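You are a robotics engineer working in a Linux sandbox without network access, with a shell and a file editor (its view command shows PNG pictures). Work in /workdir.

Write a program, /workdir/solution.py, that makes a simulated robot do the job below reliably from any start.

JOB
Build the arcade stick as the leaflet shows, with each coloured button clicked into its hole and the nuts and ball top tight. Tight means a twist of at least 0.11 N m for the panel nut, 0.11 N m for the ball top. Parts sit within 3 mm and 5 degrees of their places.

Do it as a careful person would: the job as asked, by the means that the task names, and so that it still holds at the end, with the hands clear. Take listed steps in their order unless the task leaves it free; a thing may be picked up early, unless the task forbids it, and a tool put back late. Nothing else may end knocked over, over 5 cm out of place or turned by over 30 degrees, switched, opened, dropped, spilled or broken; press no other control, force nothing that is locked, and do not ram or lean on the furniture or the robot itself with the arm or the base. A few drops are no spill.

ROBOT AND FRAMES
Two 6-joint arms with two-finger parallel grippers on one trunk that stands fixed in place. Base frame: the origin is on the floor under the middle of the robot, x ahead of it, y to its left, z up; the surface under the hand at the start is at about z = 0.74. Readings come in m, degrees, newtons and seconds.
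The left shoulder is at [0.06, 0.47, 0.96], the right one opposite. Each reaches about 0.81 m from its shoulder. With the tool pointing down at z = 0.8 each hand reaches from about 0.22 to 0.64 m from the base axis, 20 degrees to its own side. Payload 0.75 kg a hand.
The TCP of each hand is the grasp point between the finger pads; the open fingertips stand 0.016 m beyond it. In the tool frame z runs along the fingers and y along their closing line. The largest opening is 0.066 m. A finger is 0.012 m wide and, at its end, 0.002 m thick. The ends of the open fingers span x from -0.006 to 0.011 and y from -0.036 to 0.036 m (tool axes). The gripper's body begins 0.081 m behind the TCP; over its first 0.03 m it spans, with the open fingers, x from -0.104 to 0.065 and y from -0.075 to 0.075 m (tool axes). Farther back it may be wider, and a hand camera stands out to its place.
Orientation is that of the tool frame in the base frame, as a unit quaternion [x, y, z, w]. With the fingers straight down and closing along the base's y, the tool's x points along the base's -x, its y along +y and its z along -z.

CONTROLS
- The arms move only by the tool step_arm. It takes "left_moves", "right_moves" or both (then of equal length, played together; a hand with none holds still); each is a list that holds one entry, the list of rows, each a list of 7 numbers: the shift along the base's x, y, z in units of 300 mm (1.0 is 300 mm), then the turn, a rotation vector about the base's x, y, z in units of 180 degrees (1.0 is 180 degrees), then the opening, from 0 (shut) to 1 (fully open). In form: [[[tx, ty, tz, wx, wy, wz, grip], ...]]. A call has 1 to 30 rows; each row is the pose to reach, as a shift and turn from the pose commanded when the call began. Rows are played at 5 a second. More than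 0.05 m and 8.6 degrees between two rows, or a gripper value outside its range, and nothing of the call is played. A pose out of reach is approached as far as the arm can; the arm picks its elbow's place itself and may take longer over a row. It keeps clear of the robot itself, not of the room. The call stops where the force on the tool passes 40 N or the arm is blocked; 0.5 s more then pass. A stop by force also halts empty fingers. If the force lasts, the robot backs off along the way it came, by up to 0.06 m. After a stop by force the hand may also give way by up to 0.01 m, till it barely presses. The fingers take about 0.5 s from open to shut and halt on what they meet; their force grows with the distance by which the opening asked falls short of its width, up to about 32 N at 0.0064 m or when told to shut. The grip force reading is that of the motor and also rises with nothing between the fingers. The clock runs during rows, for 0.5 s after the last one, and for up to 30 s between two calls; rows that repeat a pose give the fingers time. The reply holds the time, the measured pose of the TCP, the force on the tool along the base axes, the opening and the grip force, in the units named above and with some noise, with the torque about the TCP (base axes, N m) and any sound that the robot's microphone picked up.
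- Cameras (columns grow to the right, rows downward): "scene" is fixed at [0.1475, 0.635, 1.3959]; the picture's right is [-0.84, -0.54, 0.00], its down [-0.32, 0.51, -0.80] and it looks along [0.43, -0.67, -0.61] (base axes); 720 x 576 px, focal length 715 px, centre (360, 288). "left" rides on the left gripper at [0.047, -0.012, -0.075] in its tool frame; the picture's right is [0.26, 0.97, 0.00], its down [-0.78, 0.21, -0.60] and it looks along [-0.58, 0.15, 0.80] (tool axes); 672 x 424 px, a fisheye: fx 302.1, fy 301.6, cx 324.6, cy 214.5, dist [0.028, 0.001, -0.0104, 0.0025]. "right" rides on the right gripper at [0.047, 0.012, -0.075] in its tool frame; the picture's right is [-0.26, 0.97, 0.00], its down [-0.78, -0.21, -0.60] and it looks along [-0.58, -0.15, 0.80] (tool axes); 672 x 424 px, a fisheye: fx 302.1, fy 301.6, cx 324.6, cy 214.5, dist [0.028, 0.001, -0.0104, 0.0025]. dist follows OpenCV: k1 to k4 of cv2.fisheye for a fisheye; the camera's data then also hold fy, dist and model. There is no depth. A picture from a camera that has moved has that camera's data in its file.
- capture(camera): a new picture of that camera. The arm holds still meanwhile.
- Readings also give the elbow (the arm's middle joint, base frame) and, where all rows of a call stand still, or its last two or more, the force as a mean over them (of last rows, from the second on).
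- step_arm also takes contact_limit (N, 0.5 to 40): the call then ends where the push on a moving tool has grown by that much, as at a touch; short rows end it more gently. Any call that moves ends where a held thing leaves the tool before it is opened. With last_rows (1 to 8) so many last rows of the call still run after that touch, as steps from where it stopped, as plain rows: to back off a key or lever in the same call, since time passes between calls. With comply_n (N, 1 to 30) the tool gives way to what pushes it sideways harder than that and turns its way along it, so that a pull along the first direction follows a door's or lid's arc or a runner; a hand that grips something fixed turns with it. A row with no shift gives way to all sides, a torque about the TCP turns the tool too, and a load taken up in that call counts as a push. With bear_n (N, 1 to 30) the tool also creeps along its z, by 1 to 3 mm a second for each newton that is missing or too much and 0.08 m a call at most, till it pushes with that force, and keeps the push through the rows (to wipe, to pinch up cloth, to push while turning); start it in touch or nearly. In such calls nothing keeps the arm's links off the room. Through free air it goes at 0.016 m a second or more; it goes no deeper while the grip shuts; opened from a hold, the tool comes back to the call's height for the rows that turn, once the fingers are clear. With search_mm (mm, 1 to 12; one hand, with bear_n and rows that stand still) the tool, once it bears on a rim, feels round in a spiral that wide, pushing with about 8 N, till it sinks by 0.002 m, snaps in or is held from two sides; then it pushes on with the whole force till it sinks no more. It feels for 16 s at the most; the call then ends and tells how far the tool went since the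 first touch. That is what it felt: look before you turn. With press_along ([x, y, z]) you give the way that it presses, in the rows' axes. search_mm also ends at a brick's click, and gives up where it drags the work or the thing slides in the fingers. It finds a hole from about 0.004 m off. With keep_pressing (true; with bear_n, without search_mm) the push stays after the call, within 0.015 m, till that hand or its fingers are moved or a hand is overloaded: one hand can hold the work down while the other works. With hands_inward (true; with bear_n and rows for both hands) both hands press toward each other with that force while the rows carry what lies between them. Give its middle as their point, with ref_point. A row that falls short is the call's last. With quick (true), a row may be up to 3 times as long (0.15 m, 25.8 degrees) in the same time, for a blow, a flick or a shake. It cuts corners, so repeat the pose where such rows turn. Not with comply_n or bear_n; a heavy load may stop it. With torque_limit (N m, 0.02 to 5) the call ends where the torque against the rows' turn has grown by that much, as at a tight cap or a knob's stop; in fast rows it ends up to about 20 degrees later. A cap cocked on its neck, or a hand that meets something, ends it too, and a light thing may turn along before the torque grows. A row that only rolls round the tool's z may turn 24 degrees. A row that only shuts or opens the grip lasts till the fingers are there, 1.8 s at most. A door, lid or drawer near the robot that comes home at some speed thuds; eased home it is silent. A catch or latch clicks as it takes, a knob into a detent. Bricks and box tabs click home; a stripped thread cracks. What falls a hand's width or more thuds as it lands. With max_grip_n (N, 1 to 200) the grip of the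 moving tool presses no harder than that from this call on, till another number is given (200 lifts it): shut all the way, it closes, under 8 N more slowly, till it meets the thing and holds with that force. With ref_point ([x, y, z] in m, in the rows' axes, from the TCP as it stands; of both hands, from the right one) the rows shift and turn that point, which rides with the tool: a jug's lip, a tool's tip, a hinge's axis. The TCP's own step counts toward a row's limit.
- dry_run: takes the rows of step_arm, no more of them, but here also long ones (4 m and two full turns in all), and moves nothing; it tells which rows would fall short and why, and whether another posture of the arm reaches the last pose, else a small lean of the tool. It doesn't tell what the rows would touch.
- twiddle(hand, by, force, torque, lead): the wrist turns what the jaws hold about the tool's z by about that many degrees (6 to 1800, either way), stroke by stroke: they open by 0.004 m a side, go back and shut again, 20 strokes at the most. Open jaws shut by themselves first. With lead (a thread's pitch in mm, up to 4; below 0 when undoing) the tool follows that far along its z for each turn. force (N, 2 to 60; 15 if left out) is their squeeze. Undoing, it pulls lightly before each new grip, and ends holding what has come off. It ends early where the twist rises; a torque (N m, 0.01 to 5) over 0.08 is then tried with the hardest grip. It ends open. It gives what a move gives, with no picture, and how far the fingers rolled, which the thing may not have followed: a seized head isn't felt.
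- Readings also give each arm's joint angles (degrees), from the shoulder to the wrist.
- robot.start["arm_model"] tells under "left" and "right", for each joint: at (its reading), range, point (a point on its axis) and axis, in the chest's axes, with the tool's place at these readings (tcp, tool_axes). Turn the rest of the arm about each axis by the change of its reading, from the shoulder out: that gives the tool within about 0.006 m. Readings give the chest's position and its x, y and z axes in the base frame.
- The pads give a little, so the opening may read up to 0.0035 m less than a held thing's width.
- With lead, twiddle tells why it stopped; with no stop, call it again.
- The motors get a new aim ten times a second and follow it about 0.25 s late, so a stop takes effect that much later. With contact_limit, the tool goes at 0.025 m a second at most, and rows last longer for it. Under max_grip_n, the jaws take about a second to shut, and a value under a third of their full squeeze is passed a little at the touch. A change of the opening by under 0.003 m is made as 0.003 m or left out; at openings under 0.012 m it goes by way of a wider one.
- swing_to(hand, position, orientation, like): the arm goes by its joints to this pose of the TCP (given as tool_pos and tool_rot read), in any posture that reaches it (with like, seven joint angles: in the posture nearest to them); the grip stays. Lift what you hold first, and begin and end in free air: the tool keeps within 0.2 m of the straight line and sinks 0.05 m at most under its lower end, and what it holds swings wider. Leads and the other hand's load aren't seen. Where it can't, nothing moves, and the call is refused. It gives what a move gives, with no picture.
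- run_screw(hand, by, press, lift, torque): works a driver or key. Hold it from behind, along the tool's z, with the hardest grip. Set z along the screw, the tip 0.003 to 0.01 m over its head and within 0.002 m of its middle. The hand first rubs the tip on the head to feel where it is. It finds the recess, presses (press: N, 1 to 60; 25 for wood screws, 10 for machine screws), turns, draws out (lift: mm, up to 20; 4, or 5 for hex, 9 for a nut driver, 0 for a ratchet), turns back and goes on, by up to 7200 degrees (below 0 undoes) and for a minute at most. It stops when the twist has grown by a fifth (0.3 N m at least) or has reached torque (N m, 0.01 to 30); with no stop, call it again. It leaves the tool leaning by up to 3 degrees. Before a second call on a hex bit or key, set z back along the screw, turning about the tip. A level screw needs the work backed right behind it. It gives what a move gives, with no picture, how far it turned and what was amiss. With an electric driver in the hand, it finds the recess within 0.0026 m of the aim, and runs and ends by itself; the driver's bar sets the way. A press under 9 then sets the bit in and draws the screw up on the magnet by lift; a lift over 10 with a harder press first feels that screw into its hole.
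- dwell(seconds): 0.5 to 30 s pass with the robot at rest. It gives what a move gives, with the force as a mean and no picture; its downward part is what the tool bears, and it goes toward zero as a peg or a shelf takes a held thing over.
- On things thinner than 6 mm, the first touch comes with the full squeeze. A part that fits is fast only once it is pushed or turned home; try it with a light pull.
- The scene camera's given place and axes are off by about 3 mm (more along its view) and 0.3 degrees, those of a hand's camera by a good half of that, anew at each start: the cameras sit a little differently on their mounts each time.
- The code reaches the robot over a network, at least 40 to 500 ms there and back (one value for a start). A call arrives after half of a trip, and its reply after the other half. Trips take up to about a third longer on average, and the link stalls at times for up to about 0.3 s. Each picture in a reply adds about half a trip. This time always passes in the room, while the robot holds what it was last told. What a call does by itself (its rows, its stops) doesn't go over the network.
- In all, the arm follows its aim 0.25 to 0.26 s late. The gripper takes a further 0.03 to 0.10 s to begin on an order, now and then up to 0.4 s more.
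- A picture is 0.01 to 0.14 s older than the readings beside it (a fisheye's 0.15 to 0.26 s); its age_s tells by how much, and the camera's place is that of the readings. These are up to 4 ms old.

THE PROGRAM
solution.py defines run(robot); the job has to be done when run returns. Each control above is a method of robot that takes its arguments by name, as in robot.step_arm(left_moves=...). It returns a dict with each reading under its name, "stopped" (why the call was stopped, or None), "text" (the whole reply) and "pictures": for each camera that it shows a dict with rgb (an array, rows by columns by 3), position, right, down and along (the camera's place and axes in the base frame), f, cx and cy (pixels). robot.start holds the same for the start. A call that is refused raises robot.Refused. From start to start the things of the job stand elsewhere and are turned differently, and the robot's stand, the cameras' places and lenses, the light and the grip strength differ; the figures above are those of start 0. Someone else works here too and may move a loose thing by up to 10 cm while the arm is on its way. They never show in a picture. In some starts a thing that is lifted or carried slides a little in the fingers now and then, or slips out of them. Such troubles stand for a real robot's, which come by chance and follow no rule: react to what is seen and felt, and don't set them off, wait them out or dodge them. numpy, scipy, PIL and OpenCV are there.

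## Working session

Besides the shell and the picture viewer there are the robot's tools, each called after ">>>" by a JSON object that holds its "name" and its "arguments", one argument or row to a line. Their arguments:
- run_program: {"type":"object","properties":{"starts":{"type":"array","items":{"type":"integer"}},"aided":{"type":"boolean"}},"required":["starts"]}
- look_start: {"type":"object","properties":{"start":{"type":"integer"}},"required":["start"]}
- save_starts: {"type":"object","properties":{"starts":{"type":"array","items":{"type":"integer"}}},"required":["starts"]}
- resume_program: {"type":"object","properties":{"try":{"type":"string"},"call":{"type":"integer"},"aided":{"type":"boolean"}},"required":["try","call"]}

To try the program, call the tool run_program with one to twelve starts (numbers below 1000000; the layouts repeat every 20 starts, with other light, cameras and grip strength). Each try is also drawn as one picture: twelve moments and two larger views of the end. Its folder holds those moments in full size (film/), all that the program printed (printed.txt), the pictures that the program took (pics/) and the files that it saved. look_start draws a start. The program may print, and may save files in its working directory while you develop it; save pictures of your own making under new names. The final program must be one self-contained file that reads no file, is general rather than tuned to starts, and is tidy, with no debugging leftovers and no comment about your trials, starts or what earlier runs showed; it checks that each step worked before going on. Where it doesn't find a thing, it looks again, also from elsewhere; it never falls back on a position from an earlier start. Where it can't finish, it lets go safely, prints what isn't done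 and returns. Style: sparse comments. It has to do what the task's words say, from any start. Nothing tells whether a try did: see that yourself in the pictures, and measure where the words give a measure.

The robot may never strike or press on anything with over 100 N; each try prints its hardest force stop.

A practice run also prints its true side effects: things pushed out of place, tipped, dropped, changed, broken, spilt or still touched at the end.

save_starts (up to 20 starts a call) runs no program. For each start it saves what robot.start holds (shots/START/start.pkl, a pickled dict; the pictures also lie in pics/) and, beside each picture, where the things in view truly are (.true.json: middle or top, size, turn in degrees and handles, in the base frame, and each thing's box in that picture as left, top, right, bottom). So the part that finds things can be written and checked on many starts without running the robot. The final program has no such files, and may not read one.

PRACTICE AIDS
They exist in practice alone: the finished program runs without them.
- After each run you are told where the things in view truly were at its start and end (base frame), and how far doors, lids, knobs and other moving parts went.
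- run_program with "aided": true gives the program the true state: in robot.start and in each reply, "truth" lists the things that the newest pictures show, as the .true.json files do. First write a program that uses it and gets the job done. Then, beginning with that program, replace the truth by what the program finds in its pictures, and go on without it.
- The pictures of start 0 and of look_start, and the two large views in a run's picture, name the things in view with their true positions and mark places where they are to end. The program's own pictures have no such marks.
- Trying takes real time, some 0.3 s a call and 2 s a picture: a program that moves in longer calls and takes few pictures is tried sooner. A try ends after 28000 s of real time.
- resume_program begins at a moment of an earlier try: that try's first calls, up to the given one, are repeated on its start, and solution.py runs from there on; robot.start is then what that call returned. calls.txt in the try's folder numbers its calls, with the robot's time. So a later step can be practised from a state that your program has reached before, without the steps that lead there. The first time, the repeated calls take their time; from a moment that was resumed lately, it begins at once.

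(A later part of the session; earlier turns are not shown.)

```bash
cd /workdir/dev; cat src/b_arm.py; cat src/d_plan.py
```

```text
FINGER = np.array([(16, -1.5, 8.3, 0, 2.1), (-15, -13, 15.5, 3, 15.5), (-30, -18.5, 22.5, 4.6, 21),
                   (-42, -25.5, 32.5, 5, 24), (-58, -23.5, 29.5, 5, 25), (-78, -20.5, 25.5, 5, 25)]) * MM
MOUNT = frame((0.047, 0.012, -0.075), rot(EZ * 14.85 * DEG) @ rot(EY * -36.63 * DEG) @ rot(EZ * 90 * DEG))
LIMITS = np.array([(-100, 150), (-90, 67.5), (24, 165), (-160, 160), (12, 121), (-171, 171)]) * DEG
OPEN = 0.066


def finger_corners(width, side):
    return np.array([[(x, side * (y + width / 2), z) for x in (x0, x1) for y in (y0, y1)] for z, x0, x1, y0, y1 in FINGER])


def finger_shape(width):
    shape, w = Shape(), width / MM / 2
    for s in (1, -1):
        shape.line((5.25, s * w, 16), (-0.15, s * w, 16), 2.0)
        shape.line((8.65, s * (w + 2.9), 14.1), (14.55, s * (w + 15.5), -15))
        shape.line((-2.05, s * (w + 0.15), 14.2), (-18.05, s * (w + 4.6), -30))
    return shape


def tool_turn(way, lean, roll=0.0):
    """Tool axes for fingers that lean from straight down toward the heading; with no roll the camera is under them."""
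    return rot(EZ * way) @ rot(EY * (np.pi - lean)) @ rot(EZ * roll)


class Arm:
    """One arm: its kinematics, what pictures have taught about its errors, and moves that allow for its friction."""

    PRIOR = np.r_[np.array([1.0, 1.0, 1.0, 2.5, 2.5, 2.5]) * DEG, 7 * MM, 7 * MM, 4 * MM, [0.4 * DEG] * 2, [1 * MM] * 3, [0.2 * DEG] * 3]
    LOCAL = spread(0.6, 0.15)
    # What one push on the case may add to the variance of its place, and so to that of every pose found from it.
    CREEP = spread((0.7, 0.7, 0), (0, 0, 0.15))
    # A moving joint trails its aim by the sag, and by the band against its way.
    SAG = np.array([0, -1.3, -0.35, 0, -0.15, 0]) * DEG
    BAND = np.array([0.17, 0.92, 0.36, 0.1, 0.12, 0.13]) * DEG
    TRIM = np.repeat([7 * MM, 1.5 * DEG], 3)
    EXTRA = np.array([0.05, 0.6, 0.15, 0.2, 0.2, 0.2]) * DEG

    def __init__(self, robot, name):
        self.robot, self.name = robot, name
        self.side = 1 if name == 'right' else -1
        self.signs = np.array([self.side, 1, 1, self.side, 1, self.side])
        model = robot.start['arm_model'][name]
        shoulder, elbow, wrist = (np.array(model['point'][k]) for k in (1, 3, 5))
        self.shoulder = shoulder + np.round(robot.start['chest position'], 3)
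        self.links = norm(elbow - shoulder), norm(wrist - elbow), norm(model['tcp'] - wrist)
        out = level(self.side * model['at'][0] * DEG)
        self.crook = np.arctan2((elbow - shoulder) @ out, (elbow - shoulder)[2]) - model['at'][1] * DEG
        mirror = np.diag([1.0, self.side, 1, 1])
        self.mount = mirror @ MOUNT @ np.diag([self.side, 1.0, 1, 1])
        self.offsets, self.seen, self.creep, self.shunned = np.zeros(6), [], 0.0, []
        self.solve()
        self.sag, self.band = self.SAG.copy(), self.BAND.copy()
        self.opening, self.held, self.grasp, self.heard = OPEN, None, None, ''
        self.trim, self.trims, self.trimmed_at = np.zeros(6), 0, np.zeros(6)
        self.read(robot.start)
        self.aim, self.adrift = self.forward(self.q)[0], False

    def forward(self, q):
        """Tool pose and Jacobian."""
        yaw = rot(EZ * q[0])
        fore = yaw @ rot(EY * (q[1] + q[2]))
        elbow = self.shoulder + self.links[0] * yaw @ (np.sin(q[1] + self.crook), 0, np.cos(q[1] + self.crook))
        wrist = elbow + self.links[1] * fore[:, 2]
        hand = fore @ rot(EZ * q[3]) @ rot(EY * q[4])
        tcp = wrist + self.links[2] * hand[:, 2]
        axes = np.array([EZ, yaw[:, 1], yaw[:, 1], fore[:, 2], hand[:, 1], hand[:, 2]])
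        places = np.array([self.shoulder, self.shoulder, elbow, wrist, wrist, wrist])
        return frame(tcp, hand @ rot(EZ * q[5])), np.vstack([np.cross(axes, tcp - places).T, axes.T])

    def inverse(self, T):
        a, b, c = self.links
        w = T[:3, 3] - c * T[:3, 2] - self.shoulder
        d = min(norm(w), a + b - 1e-5)
        upper = angle(w, EZ) - np.arccos(np.clip((a * a + d * d - b * b) / (2 * a * d), -1, 1))
        fore = upper + np.pi - np.arccos(np.clip((a * a + b * b - d * d) / (2 * a * b), -1, 1))
        R = (rot(EZ * heading(w)) @ rot(EY * fore)).T @ T[:3, :3]
        return np.array([heading(w), upper - self.crook, fore - upper + self.crook, np.arctan2(R[1, 2], R[0, 2]),
                         np.arccos(np.clip(R[2, 2], -1, 1)), np.arctan2(R[2, 1], -R[2, 0])])

    def room(self, T):
        """How far the joints stay from their limits, and the wrist from the trunk, in radians."""
        q = self.inverse(T) - self.offsets
        return min(np.minimum(q - LIMITS[:, 0], LIMITS[:, 1] - q).min(), (T[0, 3] - self.links[2] * T[0, 2] - 0.09) / 0.3)

    def reaches(self, T):
        if self.room(T) < -3 * DEG:
            raise Trouble(f'the {self.name} hand does not reach that far')

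    def basis(self, q):
        """The modelled pose, and how each of the arm's unknown errors would move it."""
        T, J = self.forward(q + self.offsets)
        tips = [np.r_[np.cross(e, T[:3, 3] - self.shoulder), e] for e in (EX, EY)]
        return T, np.c_[J, np.eye(6)[:, :3], np.transpose(tips), np.kron(np.eye(2), T[:3, :3])]

    def nearness(self, q):
        return np.array([np.exp(-0.5 * (norm(q - s[0]) / 0.3) ** 2) for s in self.seen])

    def solve(self):
        """Gaussian regression of the tool poses seen in pictures on the joint readings."""
        n = len(self.seen)
        self.theta, self.alpha, self.creeps = np.zeros(len(self.PRIOR)), np.zeros((n, 6)), np.array([s[3] for s in self.seen])
        for _ in range(2 if n else 0):
            poses, F = zip(*[self.basis(q) for q, *_ in self.seen])
            self.F = np.vstack(F)
            mean = np.r_[-self.offsets, self.theta[6:] * 0]
            y = np.concatenate([gap(s[1], T) for s, T in zip(self.seen, poses)]) - self.F @ mean
            K = (self.F * self.PRIOR ** 2) @ self.F.T + np.kron([self.nearness(s[0]) for s in self.seen], self.LOCAL)
            K += np.kron(np.minimum.outer(self.creeps, self.creeps), self.CREEP)
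            for i, s in enumerate(self.seen):
                K[6 * i:6 * i + 6, 6 * i:6 * i + 6] += s[2] + spread(0.15, 0.03) * min(n - i, 6)
            self.gain = np.linalg.inv(K)
            self.alpha = (self.gain @ y).reshape(n, 6)
            self.theta = mean + self.PRIOR ** 2 * (self.F.T @ self.alpha.ravel())
            self.offsets = self.offsets + self.theta[:6]
            self.theta[:6] = 0

    def learn(self, pose, cov):
        self.seen = [s for s in self.seen if norm(s[0] - self.q) > 0.03 or np.trace(s[2]) < 0.3 * np.trace(cov)]
        self.seen.append((self.q.copy(), pose, cov, self.creep))
        if len(self.seen) > 60:
            self.seen.pop(int(np.argmax([self.nearness(s[0]).sum() for s in self.seen[:-12]])))
        self.solve()
        odd = [a @ np.linalg.solve(self.gain[6 * i:6 * i + 6, 6 * i:6 * i + 6], a) for i, a in enumerate(self.alpha)]
        if len(odd) > 4 and max(odd[:-1]) > max(30, odd[-1]):
            note('odd', np.argmax(odd[:-1]), max(odd[:-1]))
            self.seen.pop(int(np.argmax(odd[:-1])))
            self.solve()

    def error(self, q):
        T, F = self.basis(q)
        return T, F @ self.theta + self.LOCAL @ (self.nearness(q) @ self.alpha) + self.CREEP @ (self.creeps @ self.alpha)

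    def doubt(self):
        F = self.basis(self.q)[1]
        cov = (F * self.PRIOR ** 2) @ F.T + self.LOCAL + self.creep * self.CREEP
        if self.seen:
            k = (F * self.PRIOR ** 2) @ self.F.T + np.kron(self.nearness(self.q), self.LOCAL) + np.kron(self.creeps, self.CREEP)
            cov = cov - k @ self.gain @ k.T
        return cov + spread(0.4, 0.1)

    @property
    def pose(self):
        return moved(*self.error(self.q))

    @property
    def at(self):
        return self.pose[:3, 3]

    def joints(self, T):
        """The readings at which the tool truly stands at T."""
        q = self.inverse(T) - self.offsets
        for _ in range(2):
            q = self.inverse(moved(T, -self.error(q)[1])) - self.offsets
        return q

    def read(self, reply):
        self.reply = reply
        name = self.name
        q = np.delete(reply[name + '_joint angles'], 2) * self.signs * DEG
        told = frame(reply[name + '_tool_pos'], Rotation.from_quat(reply[name + '_tool_rot']).as_matrix())
        T, J = self.forward(q)
        weight = np.linalg.inv(spread(0.05, 0.05))
        self.q = q + np.linalg.solve(J.T @ weight @ J + np.eye(6) / (0.035 * DEG) ** 2, J.T @ weight @ gap(told, T))
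        self.width = reply[name + '_gripper_width']
        self.force = np.array(reply.get(name + '_mean force', reply[name + '_wrist_force']))
        self.torque = np.array(reply[name + '_ft_torque'])
        if self.held:
            self.held.pose = self.pose @ self.grasp

    def send(self, aims, width=None, **options):
        """Plays the commanded poses, adding rows where a step is too long."""
        rows, last = [], self.aim
        self.opening = self.opening if width is None else width
        for T in aims:
            d = gap(T, last)
            n = int(max(norm(d[:3]) / 0.047, norm(d[3:]) / (8.3 * DEG))) + 1
            rows += [moved(last, d * k / n) for k in range(1, n + 1)]
            last = T
        while rows:
            part, rows = rows[:30], rows[30:]
            moves = [[*(gap(T, self.aim) / np.repeat([0.3, np.pi], 3)).tolist(), float(np.clip(self.opening / OPEN, 0, 1))] for T in part]
            reply = self.robot.step_arm(**{self.name + '_moves': [moves]}, **options)
            self.aim = part[-1]
            self.read(reply)
            self.heard += reply.get('heard') or ''
            if reply['stopped'] or 'out of reach' in reply['text']:
                self.shunned.append(self.inverse(aims[-1]))
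                self.aim, self.adrift = self.forward(self.q)[0] if reply['stopped'] else self.drive(self.q, 0), True
                raise Trouble(f"the {self.name} hand did not get through: {reply['stopped'] or 'out of reach'}")

    def drive(self, q, way):
        """The command that brings the joints to q when they come the given ways."""
        return self.forward(q + (self.sag + self.band * way) * self.burden(q))[0]

    def burden(self, q):
        """The shoulder's sag and band grow with the lever of the arm's weight."""
        lever = 0.53 * np.sin(q[1] + self.crook) + 0.32 * np.sin(q[1] + q[2]) + 0.15 * np.sin(q[1] + q[2] + q[4] * np.cos(q[3]))
        return np.array([1, (0.1 + lever) / 0.9, 1, 1, 1, 1])

    def follow(self, path, width=None, rest=True, free=True, wait=False, **options):
        """Leads the joints along a path at the edge of their friction bands; at rest they are left in the middle."""
        aims, way = [self.aim] * 2 * wait, np.zeros(6)
        for q, last in zip(path, [self.q] + list(path)):
            way = np.clip(way + (q - last) / (0.02 * DEG), -1, 1)
            aims.append(self.drive(q, way))
        far = np.abs(path[-1] - self.q) > 1.5 * DEG
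        self.send(aims + aims[-1:] * 2 + [self.drive(path[-1], 0)] * rest, width, **options)
        if free:
            miss = far * np.clip(path[-1] - self.q, -0.5 * DEG, 0.5 * DEG)
            self.sag += 0.15 * miss
            self.band = np.maximum(self.band + 0.1 * miss * way, 0.5 * self.BAND)

    def settle(self, T, within=0.4 * MM, points=((0, 0, 0),), tries=5):
        """Comes down to T again and again along one short way, trimmed by the misses, till the points on the tool are there."""
        self.reaches(T)
        q = self.joints(T)
        lead = 5 * MM * EZ + 1.5 * MM * level(q[0] + np.pi / 2)
        way = np.sign(q - self.joints(shifted(T, lead)))
        if norm(q - self.trimmed_at) > 0.08:
            self.trim, self.trims = np.zeros(6), 0
        self.trimmed_at = q
        for k in range(tries):
            aim = moved(self.drive(q, way), self.trim)
            back = self.forward(self.inverse(shifted(aim, lead)) - way * (2 * self.band * self.burden(q) + self.EXTRA))[0]
            self.send([back, back] + [shifted(aim, lead * s) for s in (1, 0.6, 0.25, 0, 0)])
            miss, off = gap(T, self.pose), apply(T, points) - apply(self.pose, points)
            note('settle', k, mmdeg(miss), off.mean(0) * 1e3)
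            if norm(miss[:3]) > 12 * MM:
                break
            self.trims += 1
            self.trim = np.clip(self.trim + miss * max(0.3, 1 / self.trims), -self.TRIM, self.TRIM)
            if norm(off[:, :2], axis=1).max() < within and abs(miss[2]) < 1.5 * MM and norm(miss[3:]) < 1 * DEG:
                return True
        return False

    def nudged(self, d, pivot=None):
        """The command that moves the tool by d from where the last one took it, its joints going on the ways they came."""
        return self.forward(self.inverse(self.aim) + self.joints(moved(self.pose, d, pivot)) - self.joints(self.pose))[0]

    def sink(self, z, give=3 * MM, step=4 * MM):
        """Lowers a settled tool to the height z, or till it lags by `give`; tells how far above z it stays."""
        lag = 0
        while self.at[2] - z > 0.5 * MM and lag < give:
            before = self.at[2]
            drop = np.clip(before - z, MM, step)
            self.send([self.nudged(np.r_[-drop * s * EZ, 0, 0, 0]) for s in (0.5, 1, 1)])
            lag = 0.85 * lag + drop - (before - self.at[2])
            note('sink', self.at * 1e3, 'lag %.1f' % (lag * 1e3), self.force)
        return self.at[2] - z

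    def pull(self):
        """Pulls lightly on what the fingers hold; tells whether it comes along."""
        start = self.pose
        for height in (5 * MM, 9 * MM):
            self.move(shifted(start, height * EZ), 0.02, free=False)
            note('pull', (self.at - start[:3, 3]) * 1e3, self.force)
            if self.at[2] - start[2, 3] > 3 * MM:
                return True
        self.move(start, 0.02, free=False)
        return False

    def line(self, T, speed, start=None):
        start = self.pose if start is None else start
        d = gap(T, start)
        n = int(max(norm(d[:3]) / speed / 0.2, norm(d[3:]) / (6 * DEG))) + 1
        ease = [k / n for k in range(1, n)] + ([1 - 0.3 / n] if n > 1 else []) + [1]
        return [self.joints(moved(start, d * s)) for s in ease]

    def move(self, T, speed=0.1, **options):
        self.follow(self.line(T, speed), **options)

    def arc(self, T, start):
        """A path by the joints; for free air."""
        start = self.joints(start)
        d = self.joints(T) - start
        n = int(max(np.abs(d * (2.5, 2.5, 1.5, 1, 1, 1)).max() / (7 * DEG), 1)) + 1
        return [start + d * (0.5 * s + 0.25 - 0.25 * np.cos(np.pi * s)) for s in np.arange(1, n + 1) / n]

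    def within_reach(self, T):
        """T, drawn toward the shoulder as far as the elbow needs."""
        wrist = T[:3, 3] - self.links[2] * T[:3, 2] - self.shoulder
        return shifted(T, -unit(wrist * (1, 1, 0)) * max(0, norm(wrist) - 0.588) * 1.05)

    def jaws(self, width, force=None, rows=2):
        self.send([self.aim] * rows, width, **({'max_grip_n': force} if force else {}))

    def take_over(self, T):
        """An absolute move, after which the commanded pose is known exactly."""
        like = np.insert(self.inverse(T) * self.signs / DEG, 2, 0).tolist()
        self.read(self.robot.swing_to(hand=self.name, position=T[:3, 3].tolist(),
                                      orientation=Rotation.from_matrix(T[:3, :3]).as_quat().tolist(), like=like))
        self.aim, self.adrift = T, False

    def picture(self):
        return self.robot.capture(camera=self.name)['pictures'][self.name]

    def view(self):
        view = View(self.picture(), self.pose @ self.mount)
        view.tool, view.width = self.pose, self.width
        mask = np.zeros(view.free.shape, np.uint8)
        for side in (1, -1):
            corners = apply(view.tool, finger_corners(self.width, side))
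            for V in np.concatenate([corners[:-1], corners[1:]], 1):
                between = V[:, None, None] + (V[:, None] - V[:, None, None]) * np.linspace(0, 1, 4)[:, None]
                cv2.fillConvexPoly(mask, cv2.convexHull(np.round(view.project(between.reshape(-1, 3))).astype(np.int32)), 1)
        view.free &= cv2.dilate(mask, np.ones((7, 7), np.uint8)) == 0
        return view

    def find_mount(self, shots):
        """Fits the camera's place on the hand to the fingertips in (picture, opening) shots."""
        views = [View(picture, self.mount) for picture, _ in shots]
        sets = [finger_shape(width).edges(EZ) for _, width in shots]
        pivot, cov = self.mount[:3, 3], spread(2.0, 0.15)
        starts, step = guesses(views, sets, pivot, cov, 4)
        fit = max((Fit(views, sets, pivot, cov, d, (6, 4, 3, 2, 2)) for d in starts), key=lambda f: f.merit)
        if fit.share > 0.4:
            self.mount = inv(moved(np.eye(4), fit.d, pivot)) @ self.mount
        return fit


PAD = np.array([3, 0, 12]) * MM
# Round parts: the width between the pads, and the height on the axis at which they grip.
PINCH = {'joystick': (9, 62), 'nut': (22, 9.5), 'button': (33, 25), 'sleeve': (13, 28), 'washer': (38, 1), 'ball': (35, 15.5)}
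# The same for fingers that come from the side or from below.
WAIST = {'joystick': (9, 66), 'nut': (22, 6.5), 'button': (29, 12.5), 'sleeve': (13, 18), 'ball': (35, 15.5)}


def hand_points(width, side):
    """Points on the gripper, and the room that each should keep."""
    z = np.array([16, 13, 10, 6, 2, -3, -9, -15, -22, -30, -42, -58, -78]) * MM
    x0, x1, y0, y1 = (np.interp(-z, -FINGER[:, 0], FINGER[:, k]) for k in (1, 2, 3, 4))
    fingers = np.vstack([np.c_[x, s * (y + width / 2), z] for x in (x0, (x0 + x1) / 2, x1) for y in (y0, y1) for s in (1, -1)])
    ring = np.array([level(a) for a in np.arange(8) * np.pi / 4])
    body = np.vstack([list(itertools.product((-22, 0, 22), range(-72, 73, 12), (-80,))),
                      list(itertools.product((-22, 22), (-75, 75), (-100,))),
                      list(itertools.product((-122, -100, -75, -48), (-25, 0, 25), (-88, -130))),
                      (53, 14 * side, -83) + 14 * np.vstack([ring, 0.7 * (ring + EZ), EZ]),
                      *[35 * ring - h * EZ for h in (110, 140, 170)]]) * MM
    return np.vstack([fingers, body]), np.r_[np.zeros(len(fingers)), np.full(len(body), 4 * MM)]


def clearance(arm, poses, width, things):
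    P, room = hand_points(width, arm.side)
    P, room = np.vstack([apply(T, P) for T in poses]), np.tile(room, len(poses))
    least = 1.0
    for thing in things:
        Q = apply(inv(thing.pose), P)
        near = ((Q > thing.shape.bounds[0] - 0.012) & (Q < thing.shape.bounds[1] + 0.012)).all(1)
        if near.any():
            least = min(least, (thing.shape.distance(Q[near]) - room[near]).min())
    return least


class Grip:
    """The tool's pose in a part's frame, and the part's width between the pads."""

    def __init__(self, point, R, width, cost=0.0):
        self.pose, self.width, self.cost = frame(np.array(point) * MM - R @ PAD, R), width * MM, cost


@functools.cache
def grips(kind, tumbled=False):
    """Groups of grips; those of a group differ only by a symmetry of the part."""
    leans = [*range(0, 61, 5), *range(70, 171 * tumbled, 10)]
    styles = [(lean * DEG, roll) for lean in leans for roll in (0, np.pi) if lean or not roll]
    if kind == 'board':
        spots = [((12, -34, 9.5), 12), ((15, -8, 8), 7.2), ((15, 8, 8), 7.2)]
        return [[Grip(at, tool_turn(way, lean, roll), width, 0.2 * (width < 10))]
                for at, width in spots for way in (np.pi / 2, -np.pi / 2) for lean, roll in styles]
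    if kind == 'panel':
        webs = [(np.array(HOLES[a]), np.array(HOLES[b])) for a, b in ((0, 5), (0, 4))]
        return [[Grip((*(a + b) / 2, z), tool_turn(heading(b - a) + way, lean, roll), norm(b - a) - 26, 0.2 * (norm(b - a) < 40) + 0.15 * (z + 3))]
                for a, b in webs for way in (np.pi / 2, -np.pi / 2) for lean, roll in styles for z in (-3, 1.5, 4.6)]
    holds = [(*(WAIST.get(kind, PINCH[kind]) if lean > 65 * DEG else PINCH[kind]), lean, roll, 0) for lean, roll in styles]
    holds += [(38, 4.5, 0, 0, 1)] * (kind == 'washer')
    rounds = [[Grip((0, 0, height), tool_turn(way * DEG, lean, roll), width, cost) for way in range(0, 360, 10)]
              for width, height, lean, roll, cost in holds]
    return [group[k::18] for group in rounds for k in range(18)] if kind == 'joystick' else rounds


def strain(arm, T):
    """A cost for how awkward the pose is; infinite where it or the way down to it is out of reach."""
    stretch = norm(T[:3, 3] - arm.links[2] * T[:3, 2] - arm.shoulder)
    if T[2, 2] > -0.4 or stretch > 0.61:
        return np.inf
    room = min(arm.room(T), arm.room(shifted(T, 0.05 * EZ)))
    if room < 1 * DEG:
        return np.inf
    q = arm.inverse(T)
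    limits = 0.6 * np.exp(-room / (8 * DEG)) + np.exp((stretch - 0.595) / 0.012) + 0.03 * q[5] ** 2 + 0.05 * q[3] ** 2
    return angle(T[:3, 2], -EZ) ** 2 + limits + sum(0.5 * np.exp(-(norm(q - s) / 0.25) ** 2) for s in arm.shunned)


def easiest(arm, poses, width, things, limit=np.inf):
    """The cost and index of the easiest pose that keeps clear of the things."""
    costs = np.array([strain(arm, T) for T in poses])
    best = limit, None
    for k in np.argsort(costs):
        if costs[k] >= best[0]:
            break
        room = clearance(arm, [shifted(poses[k], h * EZ) for h in (0, 0.012, 0.03)], width, things)
        cost = costs[k] + 1.5 * np.exp(-room / MM) if room > 0.3 * MM else np.inf
        if cost < best[0]:
            best = cost, k
    return best


def plan(arms, part, goal, things, turning=False):
    """The arm and grip that take the part to the goal most easily, as (cost, arm, grip); None if there is none."""
    options = []
    for arm, group in itertools.product(arms, grips(part.kind, min(part.axis[2], goal[2, 2]) < 0.5)):
        ends = [[pose @ grip.pose for grip in group] for pose in (part.pose, goal)]
        bound = group[0].cost + min(strain(arm, T) for T in ends[0])
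        if bound < np.inf:
            bound += ndimage.maximum_filter1d([strain(arm, T) for T in ends[1]], 1 + 4 * turning, mode='wrap').min()
        if bound < np.inf:
            options.append((bound, arm, group, ends))
    best = None
    for bound, arm, group, (picks, places) in sorted(options, key=lambda o: o[0]):
        if best and bound > best[0]:
            break
        first, k = easiest(arm, picks, group[0].width + 9 * MM, things)
        if k is not None:
            cost = max(bound, group[0].cost + first + easiest(arm, places, group[0].width + 4 * MM, things)[0])
            if cost < (best[0] if best else np.inf):
                best = cost, arm, group[k]
    return best


def sweep(arms, part, things):
    """The best stroke about an upright part's axis: the arm, and its grips in clockwise order."""
    width, height = PINCH[part.kind]
    best = 0, None, []
    for arm, lean, roll in itertools.product(arms, range(0, 56, 5), (0, np.pi)):
        runs = [[]]
        for a in range(90, -91, -5):
            grip = Grip((0, 0, height), tool_turn(heading(part.at - arm.shoulder) + a * DEG, lean * DEG, roll), width)
            T = frame(part.at) @ grip.pose
            if min(arm.room(T), arm.room(shifted(T, 0.03 * EZ))) > 3 * DEG and clearance(arm, [T], grip.width + 9 * MM, things) > MM:
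                runs[-1].append(grip)
            else:
                runs.append([])
        run = max(runs, key=len)
        merit = np.sqrt(len(run)) * (1 - 0.012 * lean - 0.04 * bool(roll))
        best = max(best, (merit, arm, run), key=lambda b: b[0])
    if len(best[2]) < 3:
        raise Trouble(f'no hand can turn the {part.kind}')
    return best[1:]


def viewpoint(arm, target, distance, lean, roll, twist, things):
    """The reachable pose, nearest to the angles wished for, that shows the target beyond the fingertips; or None."""
    sight = arm.mount[:3, 3] + distance * unit(np.array([-0.26, -0.07 * arm.side, 1]))
    angles = np.array(list(itertools.product(range(0, 66, 5), range(-180, 180, 15), range(-60, 61, 15))))
    wish = (wrap(angles - (lean, roll * arm.side, twist * arm.side), 360) / (12, 60, 40)) ** 2
    for lean, roll, twist in angles[np.argsort(wish.sum(1))] * DEG:
        R = tool_turn(heading(target - arm.shoulder) + twist, lean, roll)
        T = frame(target - R @ sight, R)
        if arm.room(T) > 4 * DEG and arm.room(shifted(T, 0.02 * EZ)) > DEG and clearance(arm, [T], OPEN, things) > 0.01:
            return T
    return None
```

```bash
cd /workdir/dev; cat src/f_cell.py; cat src/c_kit.py
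```

```text
SMALL = ('button', 'nut', 'sleeve', 'washer', 'ball')
NEEDED = collections.Counter(['joystick', 'board', 'panel', 'sleeve', 'washer', 'ball'] + ['nut'] * 4 + [f'{c} button' for c in COLOURS])
NESTS = {'board': (-150, 90, 760), 'panel': (-35, 238, 763.5), 'washer': (-167, -165, 760)}
# Where the hands look for parts: the hand's side, a place in the kit, and the hand's lean and twist.
STATIONS = [(-1, -60, 230, 15, 0), (-1, -220, 90, 10, 0), (-1, -220, -10, 10, 0), (-1, -170, -80, 35, 0),
            (1, -200, 40, 30, 0), (1, -220, -30, 0, 0), (1, -150, -120, 25, -45), (1, -190, -170, 0, 0), (1, -80, -120, 0, 0),
            (1, -80, -250, 0, 0), (1, -140, -230, 30, 50), (1, -190, -320, 0, 0), (1, -140, -370, 25, -30), (1, -80, -380, 0, 0),
            (1, -40, -350, 25, 30), (1, 50, -370, 0, 0), (1, 40, -230, 0, 0), (1, 10, -280, 30, -40)]
OUTSKIRTS = [(1, x, -490, lean, 0) for x in (-190, -50, 90) for lean in (0, 25)] + [(s, x, -60 * s, 0, 0) for s in (1, -1) for x in (-30, 60)] + \
            [(-1, x, y, lean, 0) for x, y in ((-200, 200), (-170, 330), (-20, 330), (40, 200)) for lean in (0, 25)]


class Cell:
    """The two arms, and what is known of the things before them."""

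    def __init__(self, robot):
        self.robot = robot
        self.arms = self.left, self.right = Arm(robot, 'left'), Arm(robot, 'right')
        self.case, self.bench = Thing('case', case_shape(), frame()), Thing('bench', bench_shape(), frame())
        self.room, self.tray = Thing('room', room_shape(), frame()), Thing('tray', tray_shape(), frame())
        self.parts, self.scene = [], None

    def place(self, x, y, z):
        """A point given in mm of the kit."""
        return apply(self.bench.pose, np.array([x, y, z]) * MM)

    def obstacles(self, but=None):
        return [self.case, self.bench, self.room] + [part for part in self.parts if part is not but]

    @staticmethod
    def home(arm):
        return frame(arm.shoulder + (0.30, 0.05 * arm.side, 0.02), tool_turn(0.2 * arm.side, 0))

    def lowest(self, arm, T):
        points = hand_points(arm.width, arm.side)[0]
        if arm.held:
            points = np.vstack([points, apply(arm.grasp, arm.held.shape.skin)])
        return apply(T, points)[:, 2].min()

    def travel(self, arm, T, width=None):
        """Goes to T over everything on the bench, with the other arm out of the way."""
        arm.reaches(T)
        self.park([other for other in self.arms if other is not arm])
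        self.fly(arm, T, width)

    def park(self, arms):
        for arm in arms:
            if norm(arm.at - self.home(arm)[:3, 3]) > 0.04:
                self.fly(arm, self.home(arm))

    def fly(self, arm, T, width=None):
        tops = [apply(p.pose, p.shape.skin)[:, 2].max() for p in self.parts if p is not arm.held]
        clear, start = max([0.835] + tops) + 0.022, arm.pose
        for extra in (0, 0.02, 0.05, 0.08):
            up, over = (arm.within_reach(shifted(P, max(0, clear + extra - self.lowest(arm, P)) * EZ)) for P in (start, T))
            arc = arm.arc(over, up)
            poses = [moved(*arm.error(q)) for q in arc]
            if min(self.lowest(arm, P) for P in poses) > clear - 0.004 and clearance(arm, poses, OPEN, [self.room]) > 0:
                break
        arm.follow(arm.line(up, 0.12), rest=False)
        if arm.adrift:
            arm.take_over(arm.aim)
        arm.follow(arc + arm.line(T, 0.1, over), width)

    def marks(self, at):
        """The things by which a camera near this place finds its pose. A case that has been pushed counts alone."""
        near = self.left.creep and norm((at - self.case.at)[:2]) < 0.15
        return [self.case] + [p for p in self.parts if p.fitted and p.kind == 'panel'] + [self.bench] * (not near)

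    def look(self, arm, free=True):
        """Takes a picture and finds from the kit in it where the hand truly is; the arm learns from it if it hangs free."""
        view, marks = arm.view(), self.marks(arm.at)
        fit = align([view], marks, 2 * arm.doubt() + spread(1.5, 0.35), [p for p in self.parts if p not in marks], arm.at, 6)
        view.sure = bool(fit and fit.share > 0.47 and fit.matched > 35)
        view.maps.clear()
        note('look', arm, view, fit)
        if view.sure and not free:
            view.pose = inv(moved(np.eye(4), fit.d, fit.pivot)) @ view.pose
        elif view.sure:
            arm.learn(inv(moved(np.eye(4), fit.unbiased, fit.pivot)) @ view.tool,
                      np.linalg.inv(0.4 * fit.info + np.linalg.inv(spread(30, 10))))
            arm.read(arm.reply)
            view.tool, view.pose = arm.pose, arm.pose @ arm.mount
        return view

    def glance(self, arm, target, distance, lean, roll, twist):
        """A view of the target in a list, which is empty if the hand cannot look there."""
        T = viewpoint(arm, target, distance, lean, roll, twist, self.obstacles())
        if T is None:
            return []
        self.travel(arm, T, OPEN)
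        return [self.look(arm)]

    def inspect(self, target, distance):
        """Views of the target from several sides."""
        arm = min(self.arms, key=lambda a: norm(a.shoulder - target) - 0.05 * (norm(a.at - target) < 0.2))
        return sum((self.glance(arm, target, distance, *angles) for angles in ((30, 0, -45), (0, 180, 0), (30, 0, 45))), [])

    def overview(self):
        """The scene camera's view, in a list. The first one finds the camera by the kit; later ones find the case if it was pushed."""
        self.park(self.arms)
        view = scene_view(self.robot.capture(camera='scene')['pictures']['scene'])
        stick, loose = [self.case] + [p for p in self.parts if p.fitted], [p for p in self.parts if not p.fitted]
        if self.scene is None:
            fit = align([view], [self.case, self.bench], spread(5, 0.3), self.parts, self.place(0, 0, 770))
            if not fit or fit.share < 0.3:
                return []
            self.scene = inv(moved(np.eye(4), fit.d, fit.pivot)) @ view.pose
        view.pose = self.scene
        fit = align([view], stick, spread((5, 5, 0.2), (0.05, 0.05, 1.5)), loose, self.case.at + RIM * EZ)
        note('scene', view, fit)
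        if fit and fit.share > 0.3 and norm(fit.d * (1, 1, 0, 0, 0, 0.12)) > 1.5 * MM:
            for thing in stick:
                thing.pose = moved(thing.pose, fit.d * (1, 1, 0, 0, 0, 1), fit.pivot)
            for arm in self.arms:
                arm.seen, arm.creep = [s for s in arm.seen if not s[3]], 1.0
                arm.solve()
        return [view]

    def prepare(self):
        """Finds the kit, and teaches each arm where its camera sits and how far off its readings are."""
        pose = find_kit(scene_view(self.robot.start['pictures']['scene']))
        for arm in self.arms:
            arm.take_over(self.home(arm))
        if pose is None:
            pose = find_kit(scene_view(self.robot.capture(camera='scene')['pictures']['scene']))
        if pose is None:
            raise Trouble('the case is not in sight')
        self.case.pose = self.bench.pose = self.room.pose = self.tray.pose = pose
        for arm in self.arms:
            self.travel(arm, viewpoint(arm, self.place(-90, -160 * arm.side, 750), 0.24, 10, 0, 0, self.obstacles()))
            shots = []
            for width in (0.025, 0.06):
                arm.jaws(width)
                shots.append((arm.picture(), arm.width))
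            note('mount', arm.find_mount(shots).share)
            for y, *angles in ((-50, 0.24, 10, 0, 0), (-30, 0.19, 30, 150, 0), (-110, 0.2, 0, -70, 0), (0, 0.2, 35, 0, 0), (-90, 0.19, 0, 60, 0)):
                self.glance(arm, self.place(0, y * arm.side, 790), *angles)

    def refit(self, part, views, cov, least=0.3):
        """Corrects the part's pose from the pictures; False if it is not seen there."""
        fit = align(views, [part], cov, self.obstacles(part), part.middle)
        note('refit', part, views, fit)
        if not fit or fit.share < least:
            return False
        part.pose, part.share = moved(part.pose, fit.d, fit.pivot), fit.share
        return True

    def forget(self, part):
        self.parts.remove(part)

    def lacks(self, name):
        return sum(part.name == name for part in self.parts) < NEEDED[name]

    def missing(self, kinds=SHAPES):
        return [kind for kind in kinds if any(name.endswith(kind) and self.lacks(name) for name in NEEDED)]

    def accept(self, part, least):
        if not part or part.share < least + 0.07 * (part.kind == 'ball') or not self.lacks(part.name) or any(overlap(part, p) for p in self.parts):
            return False
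        if part.tilt < 5 * DEG:
            part.pose = moved(part.pose, np.r_[0, 0, 0, np.cross(part.axis, EZ)], part.middle)
        self.parts.append(part)
        note('found', part)
        return True

    def clumps(self, views, tried=()):
        """Places where something unknown shows, the clearest first."""
        xs, ys = np.arange(-300, 170, 3), np.arange(-560, 420, 3)
        area = apply(self.bench.pose, grid(xs, ys, [0]) * MM).reshape(len(xs), len(ys), 3)
        for place in blobs(views, self.obstacles() + [self.tray], area):
            if min(t.distance(place[None])[0] for t in self.obstacles()) > 0 and all(norm(place - p) > 8 * MM for p in tried):
                yield place

    def identify(self, views):
        """Adds the missing parts that stand plainly in the views, then takes a close look at what else shows."""
        for part in [p for p in self.parts if not p.fitted]:
            shown = best_views(views, part.middle, part.size, self.obstacles(part))
            again = polish(part, shown, self.obstacles(part), spread(2, 2))
            if len(shown) > 2 and (not again or again.share < 0.3):
                self.forget(part)
                note('gone', part)
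        for kind in self.missing(NESTS):
            part = Thing(kind, SHAPES[kind], frame(self.place(*NESTS[kind]), self.bench.pose[:3, :3]))
            self.accept(polish(part, best_views(views, part.middle, part.size, self.obstacles()), self.obstacles(), spread(2, 1)), 0.4)
        self.gather(views)
        for group in (('panel',), ('board',), ('joystick',), SMALL):
            places = itertools.islice(self.clumps(views), 10 * bool(self.missing(group)))
            guesses = [recognise(self.missing(group), place, views, self.obstacles(), group is SMALL) for place in places]
            for guess in sorted(filter(None, guesses), key=lambda p: -p.share)[:5]:
                if self.missing(group) and min(t.distance(guess.middle[None])[0] for t in self.obstacles()) > 0:
                    views = views + self.inspect(guess.middle, 0.17 if group is SMALL else 0.21)
                    if self.accept(recognise(self.missing(group), guess.middle, views, self.obstacles(), True), 0.42):
                        self.gather(views)

    def gather(self, views):
        """Adds the small parts that stand upright; each one found makes its neighbours show better."""
        tried = []
        for _ in range(3):
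            for place in itertools.islice(self.clumps(views, tried), 20 * bool(self.missing(SMALL))):
                tried.append(place)
                self.accept(recognise(self.missing(SMALL), place, views, self.obstacles(), False), 0.53)

    def search(self, name=None, near=None):
        """Looks for the named part, first around a place, or for all parts; then farther and farther afield."""
        nearest = STATIONS + OUTSKIRTS
        if near is not None:
            nearest = sorted(nearest, key=lambda s: norm(self.place(*s[1:3], 760) - near))[:6]
        views = []
        for stations in [sorted(nearest)] * (near is not None) + [STATIONS, OUTSKIRTS]:
            for side, x, y, lean, twist in stations:
                views += self.glance(self.arms[side > 0], self.place(x, y, 760), 0.24, lean, 0, twist)
            self.identify(views + self.overview())
            if not (self.lacks(name) if name else self.missing()):
                return


TABLE, MAT, RIM = 0.740, 0.750, 0.800
STUDS = [(x, y) for y in (-104, 104) for x in (-64, 64)]
HOLES = [(u, v - 38 * near) for near in (0, 1) for u, v in ((-14, 20), (20, 32), (56, 32), (92, 26))]
COLOURS = ['blue', 'red', 'yellow', 'white', 'white', 'yellow', 'blue', 'red']
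TRAY_HOLES = [(x, y) for y in (-182, -236, -290) for x in (-41, 11, 63) if (x, y) != (-41, -290)]
POCKET = (2, 70)
POSTS = [(-48, 8), (-48, -68)]


def case_shape():
    s = Shape()
    x, y, wall, top, floor = 77.9, 117.9, 3.8, 800, 758
    s.outline((-x, x), (-y, y), top, 13)
    quarter = [(x - wall, 92.1), (52.1, 92.1), (52.1, y - wall)]
    inner = [(a * p[0], b * p[1]) for a, b in ((1, 1), (-1, 1), (-1, -1), (1, -1)) for p in quarter[::a * b]]
    s.loop(inner, top)
    s.loop(inner, floor)
    for a in (1, -1):
        s.solid((a * x, a * (x - wall)), (13 - y, y - 13), (750, top))
        s.solid((13 - x, x - 13), (a * y, a * (y - wall)), (750, top))
        s.solid((POCKET[0] + a * 22.6, POCKET[0] + a * 25.5), (POCKET[1] - 25.5, POCKET[1] + 25.5), (floor, 772))
        s.solid((POCKET[0] - 25.5, POCKET[0] + 25.5), (POCKET[1] + a * 22.6, POCKET[1] + a * 25.5), (floor, 772))
        s.line((-78.5, a * 30.2, 772), (-78.5, a * 30.2, 785.2), 0.7)
        s.line((-78.5, -30.2, 778.6 + a * 6.6), (-78.5, 30.2, 778.6 + a * 6.6), 0.7)
        for b in (1, -1):
            s.solid((a * 52.1, a * (x - wall)), (b * 92.1, b * (y - wall)), (750, top))
            s.line((a * 52.1, b * 92.1, floor), (a * 52.1, b * 92.1, top), 0.4)
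            s.drum(13, (750, top), (a * (x - 13), b * (y - 13)), (0, 0), 0)
    s.solid((wall - x, x - wall), (wall - y, y - wall), (750, floor))
    for half, z in itertools.product((22.6, 25.5), (floor, 772)):
        s.outline((POCKET[0] - half, POCKET[0] + half), (POCKET[1] - half, POCKET[1] + half), z, 0, 0.8)
    for at in STUDS:
        s.drum(2.8, (top, 809.3), at, (0, 0), 0.5)
        s.circle((*at, 810), 2.1, 0.5)
    for at in POSTS:
        s.drum(3.9, (floor, 764), at, (0.6, 0.6), 0.6)
    return s


def bench_shape():
    s = Shape()
    s.outline((-204.5, 94.5), (-329.6, 329.6), 749.7)
    s.solid((-204.5, 94.5), (-329.6, 329.6), (740, 749.7))
    s.outline((-62.1, 84.2), (-311.3, -159), 755, 0, 0.7)
    s.solid((-62.1, 84.2), (-311.3, -159), (750, 755))
    return s


def tray_shape():
    s = Shape()
    s.solid((-62.1, 84.2), (-311.3, -159), (750, 755))
    for at in TRAY_HOLES:
        s.circle((*at, 755), 10.5)
    return s


def room_shape():
    """The table, the leaflet's easel and the nests, as far as the hands must mind them."""
    s = Shape()
    s.solid((-260, 500), (-700, 700), (700, 740))
    s.solid((-150, 200), (350, 600), (740, 800))
    for k in range(4):
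        s.solid((108 + 22 * k, 400), (-260, 260), (740, 800 + 60 * k))
    for x, y in itertools.product((-171, -129), (65, 115)):
        s.solid((x - 4, x + 4), (y - 3, y + 3), (750, 764))
    s.drum(10, (750, 760), (-167, -165))
    for at in ((-163, -100), (-163, -235)):
        s.drum(3, (750, 762), at)
    return s


def panel_shape():
    s = Shape()
    s.outline((-118, 118), (-78, 78), 3, 13.5)
    s.outline((-118, 118), (-78, 78), 0, 13.5, 0.4)
    s.solid((-118, 118), (-65, 65), (0, 3))
    s.solid((-105, 105), (-78, 78), (0, 3))
    for at in HOLES:
        s.circle((*at, 3), 14.9)
    s.circle((-70, 2, 3), 10.8)
    for x, y in STUDS:
        s.circle((y, x, 3), 3.4)
        s.drum(13.5, (0, 3), (y, x), (0, 0), 0)
    return s


def board_shape():
    s = Shape()
    s.outline((-20, 20), (-45, 45), 1.6, 1)
    s.solid((-20, 20), (-45, 45), (0, 1.6))
    for k in (1, -1):
        s.circle((0, k * 38, 1.6), 2.05)
        s.box((k * 11.4, k * 18.6), (-16, 28), (1.6, 8.9))
    s.box((6, 18), (-42, -26), (1.6, 11.7))
    s.box((-5, 5), (3, 13), (1.6, 2.6), 0.5)
    return s


def joystick_shape():
    s = Shape()
    s.box((-35, 35), (-27, 27), (38.4, 40))
    s.box((-21.2, 21.2), (-21.2, 21.2), (3.4, 38.4))
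    s.box((-21.8, 21.8), (-21.8, 21.8), (0, 3.4))
    s.drum(8.2, (40, 43), rims=(0.5, 1))
    s.drum(4.5, (43, 78.7), rims=(0, 0.6))
    s.drum(3, (80.2, 87.3), rims=(0.4, 0.4))
    s.circle((0, 0, 88), 2.4, 0.6)
    return s


def button_shape():
    s = Shape()
    s.drum(9.9, (0.4, 5.7), rims=(0.7, 0), weight=0.7)
    s.circle((0, 0, 5.35), 9.9)
    s.drum(13, (5.7, 7.8), rims=(0.4, 0), weight=0)
    s.drum(14.55, (7.8, 24.2), rims=(0.6, 0))
    s.drum(16.5, (24.2, 26), rims=(0, 0), weight=0)
    s.circle((0, 0, 25), 16.65)
    s.drum(12.1, (26, 29.5), rims=(0.5, 0.4), weight=0.5)
    return s


def nut_shape():
    s = Shape()
    s.drum(9, (0, 2), rims=(0, 0), weight=0)
    s.drum(10.9, (2, 11.8), rims=(0.4, 0), weight=0.4)
    s.circle((0, 0, 12.3), 10.2)
    return s


def ring_shape(outer, inner, height):
    s = Shape()
    s.drum(outer, (0, height), rims=(height > 3, 1))
    s.circle((0, 0, height), inner, 0.6)
    return s


def ball_shape():
    s = Shape()
    s.balls.append((np.array([0, 0, 15.5]) * MM, 17.5 * MM))
    return s


SHAPES = {'joystick': joystick_shape(), 'board': board_shape(), 'panel': panel_shape(), 'nut': nut_shape(),
          'button': button_shape(), 'sleeve': ring_shape(6.2, 4.7, 35.5), 'washer': ring_shape(18.9, 7, 1.6), 'ball': ball_shape()}
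```

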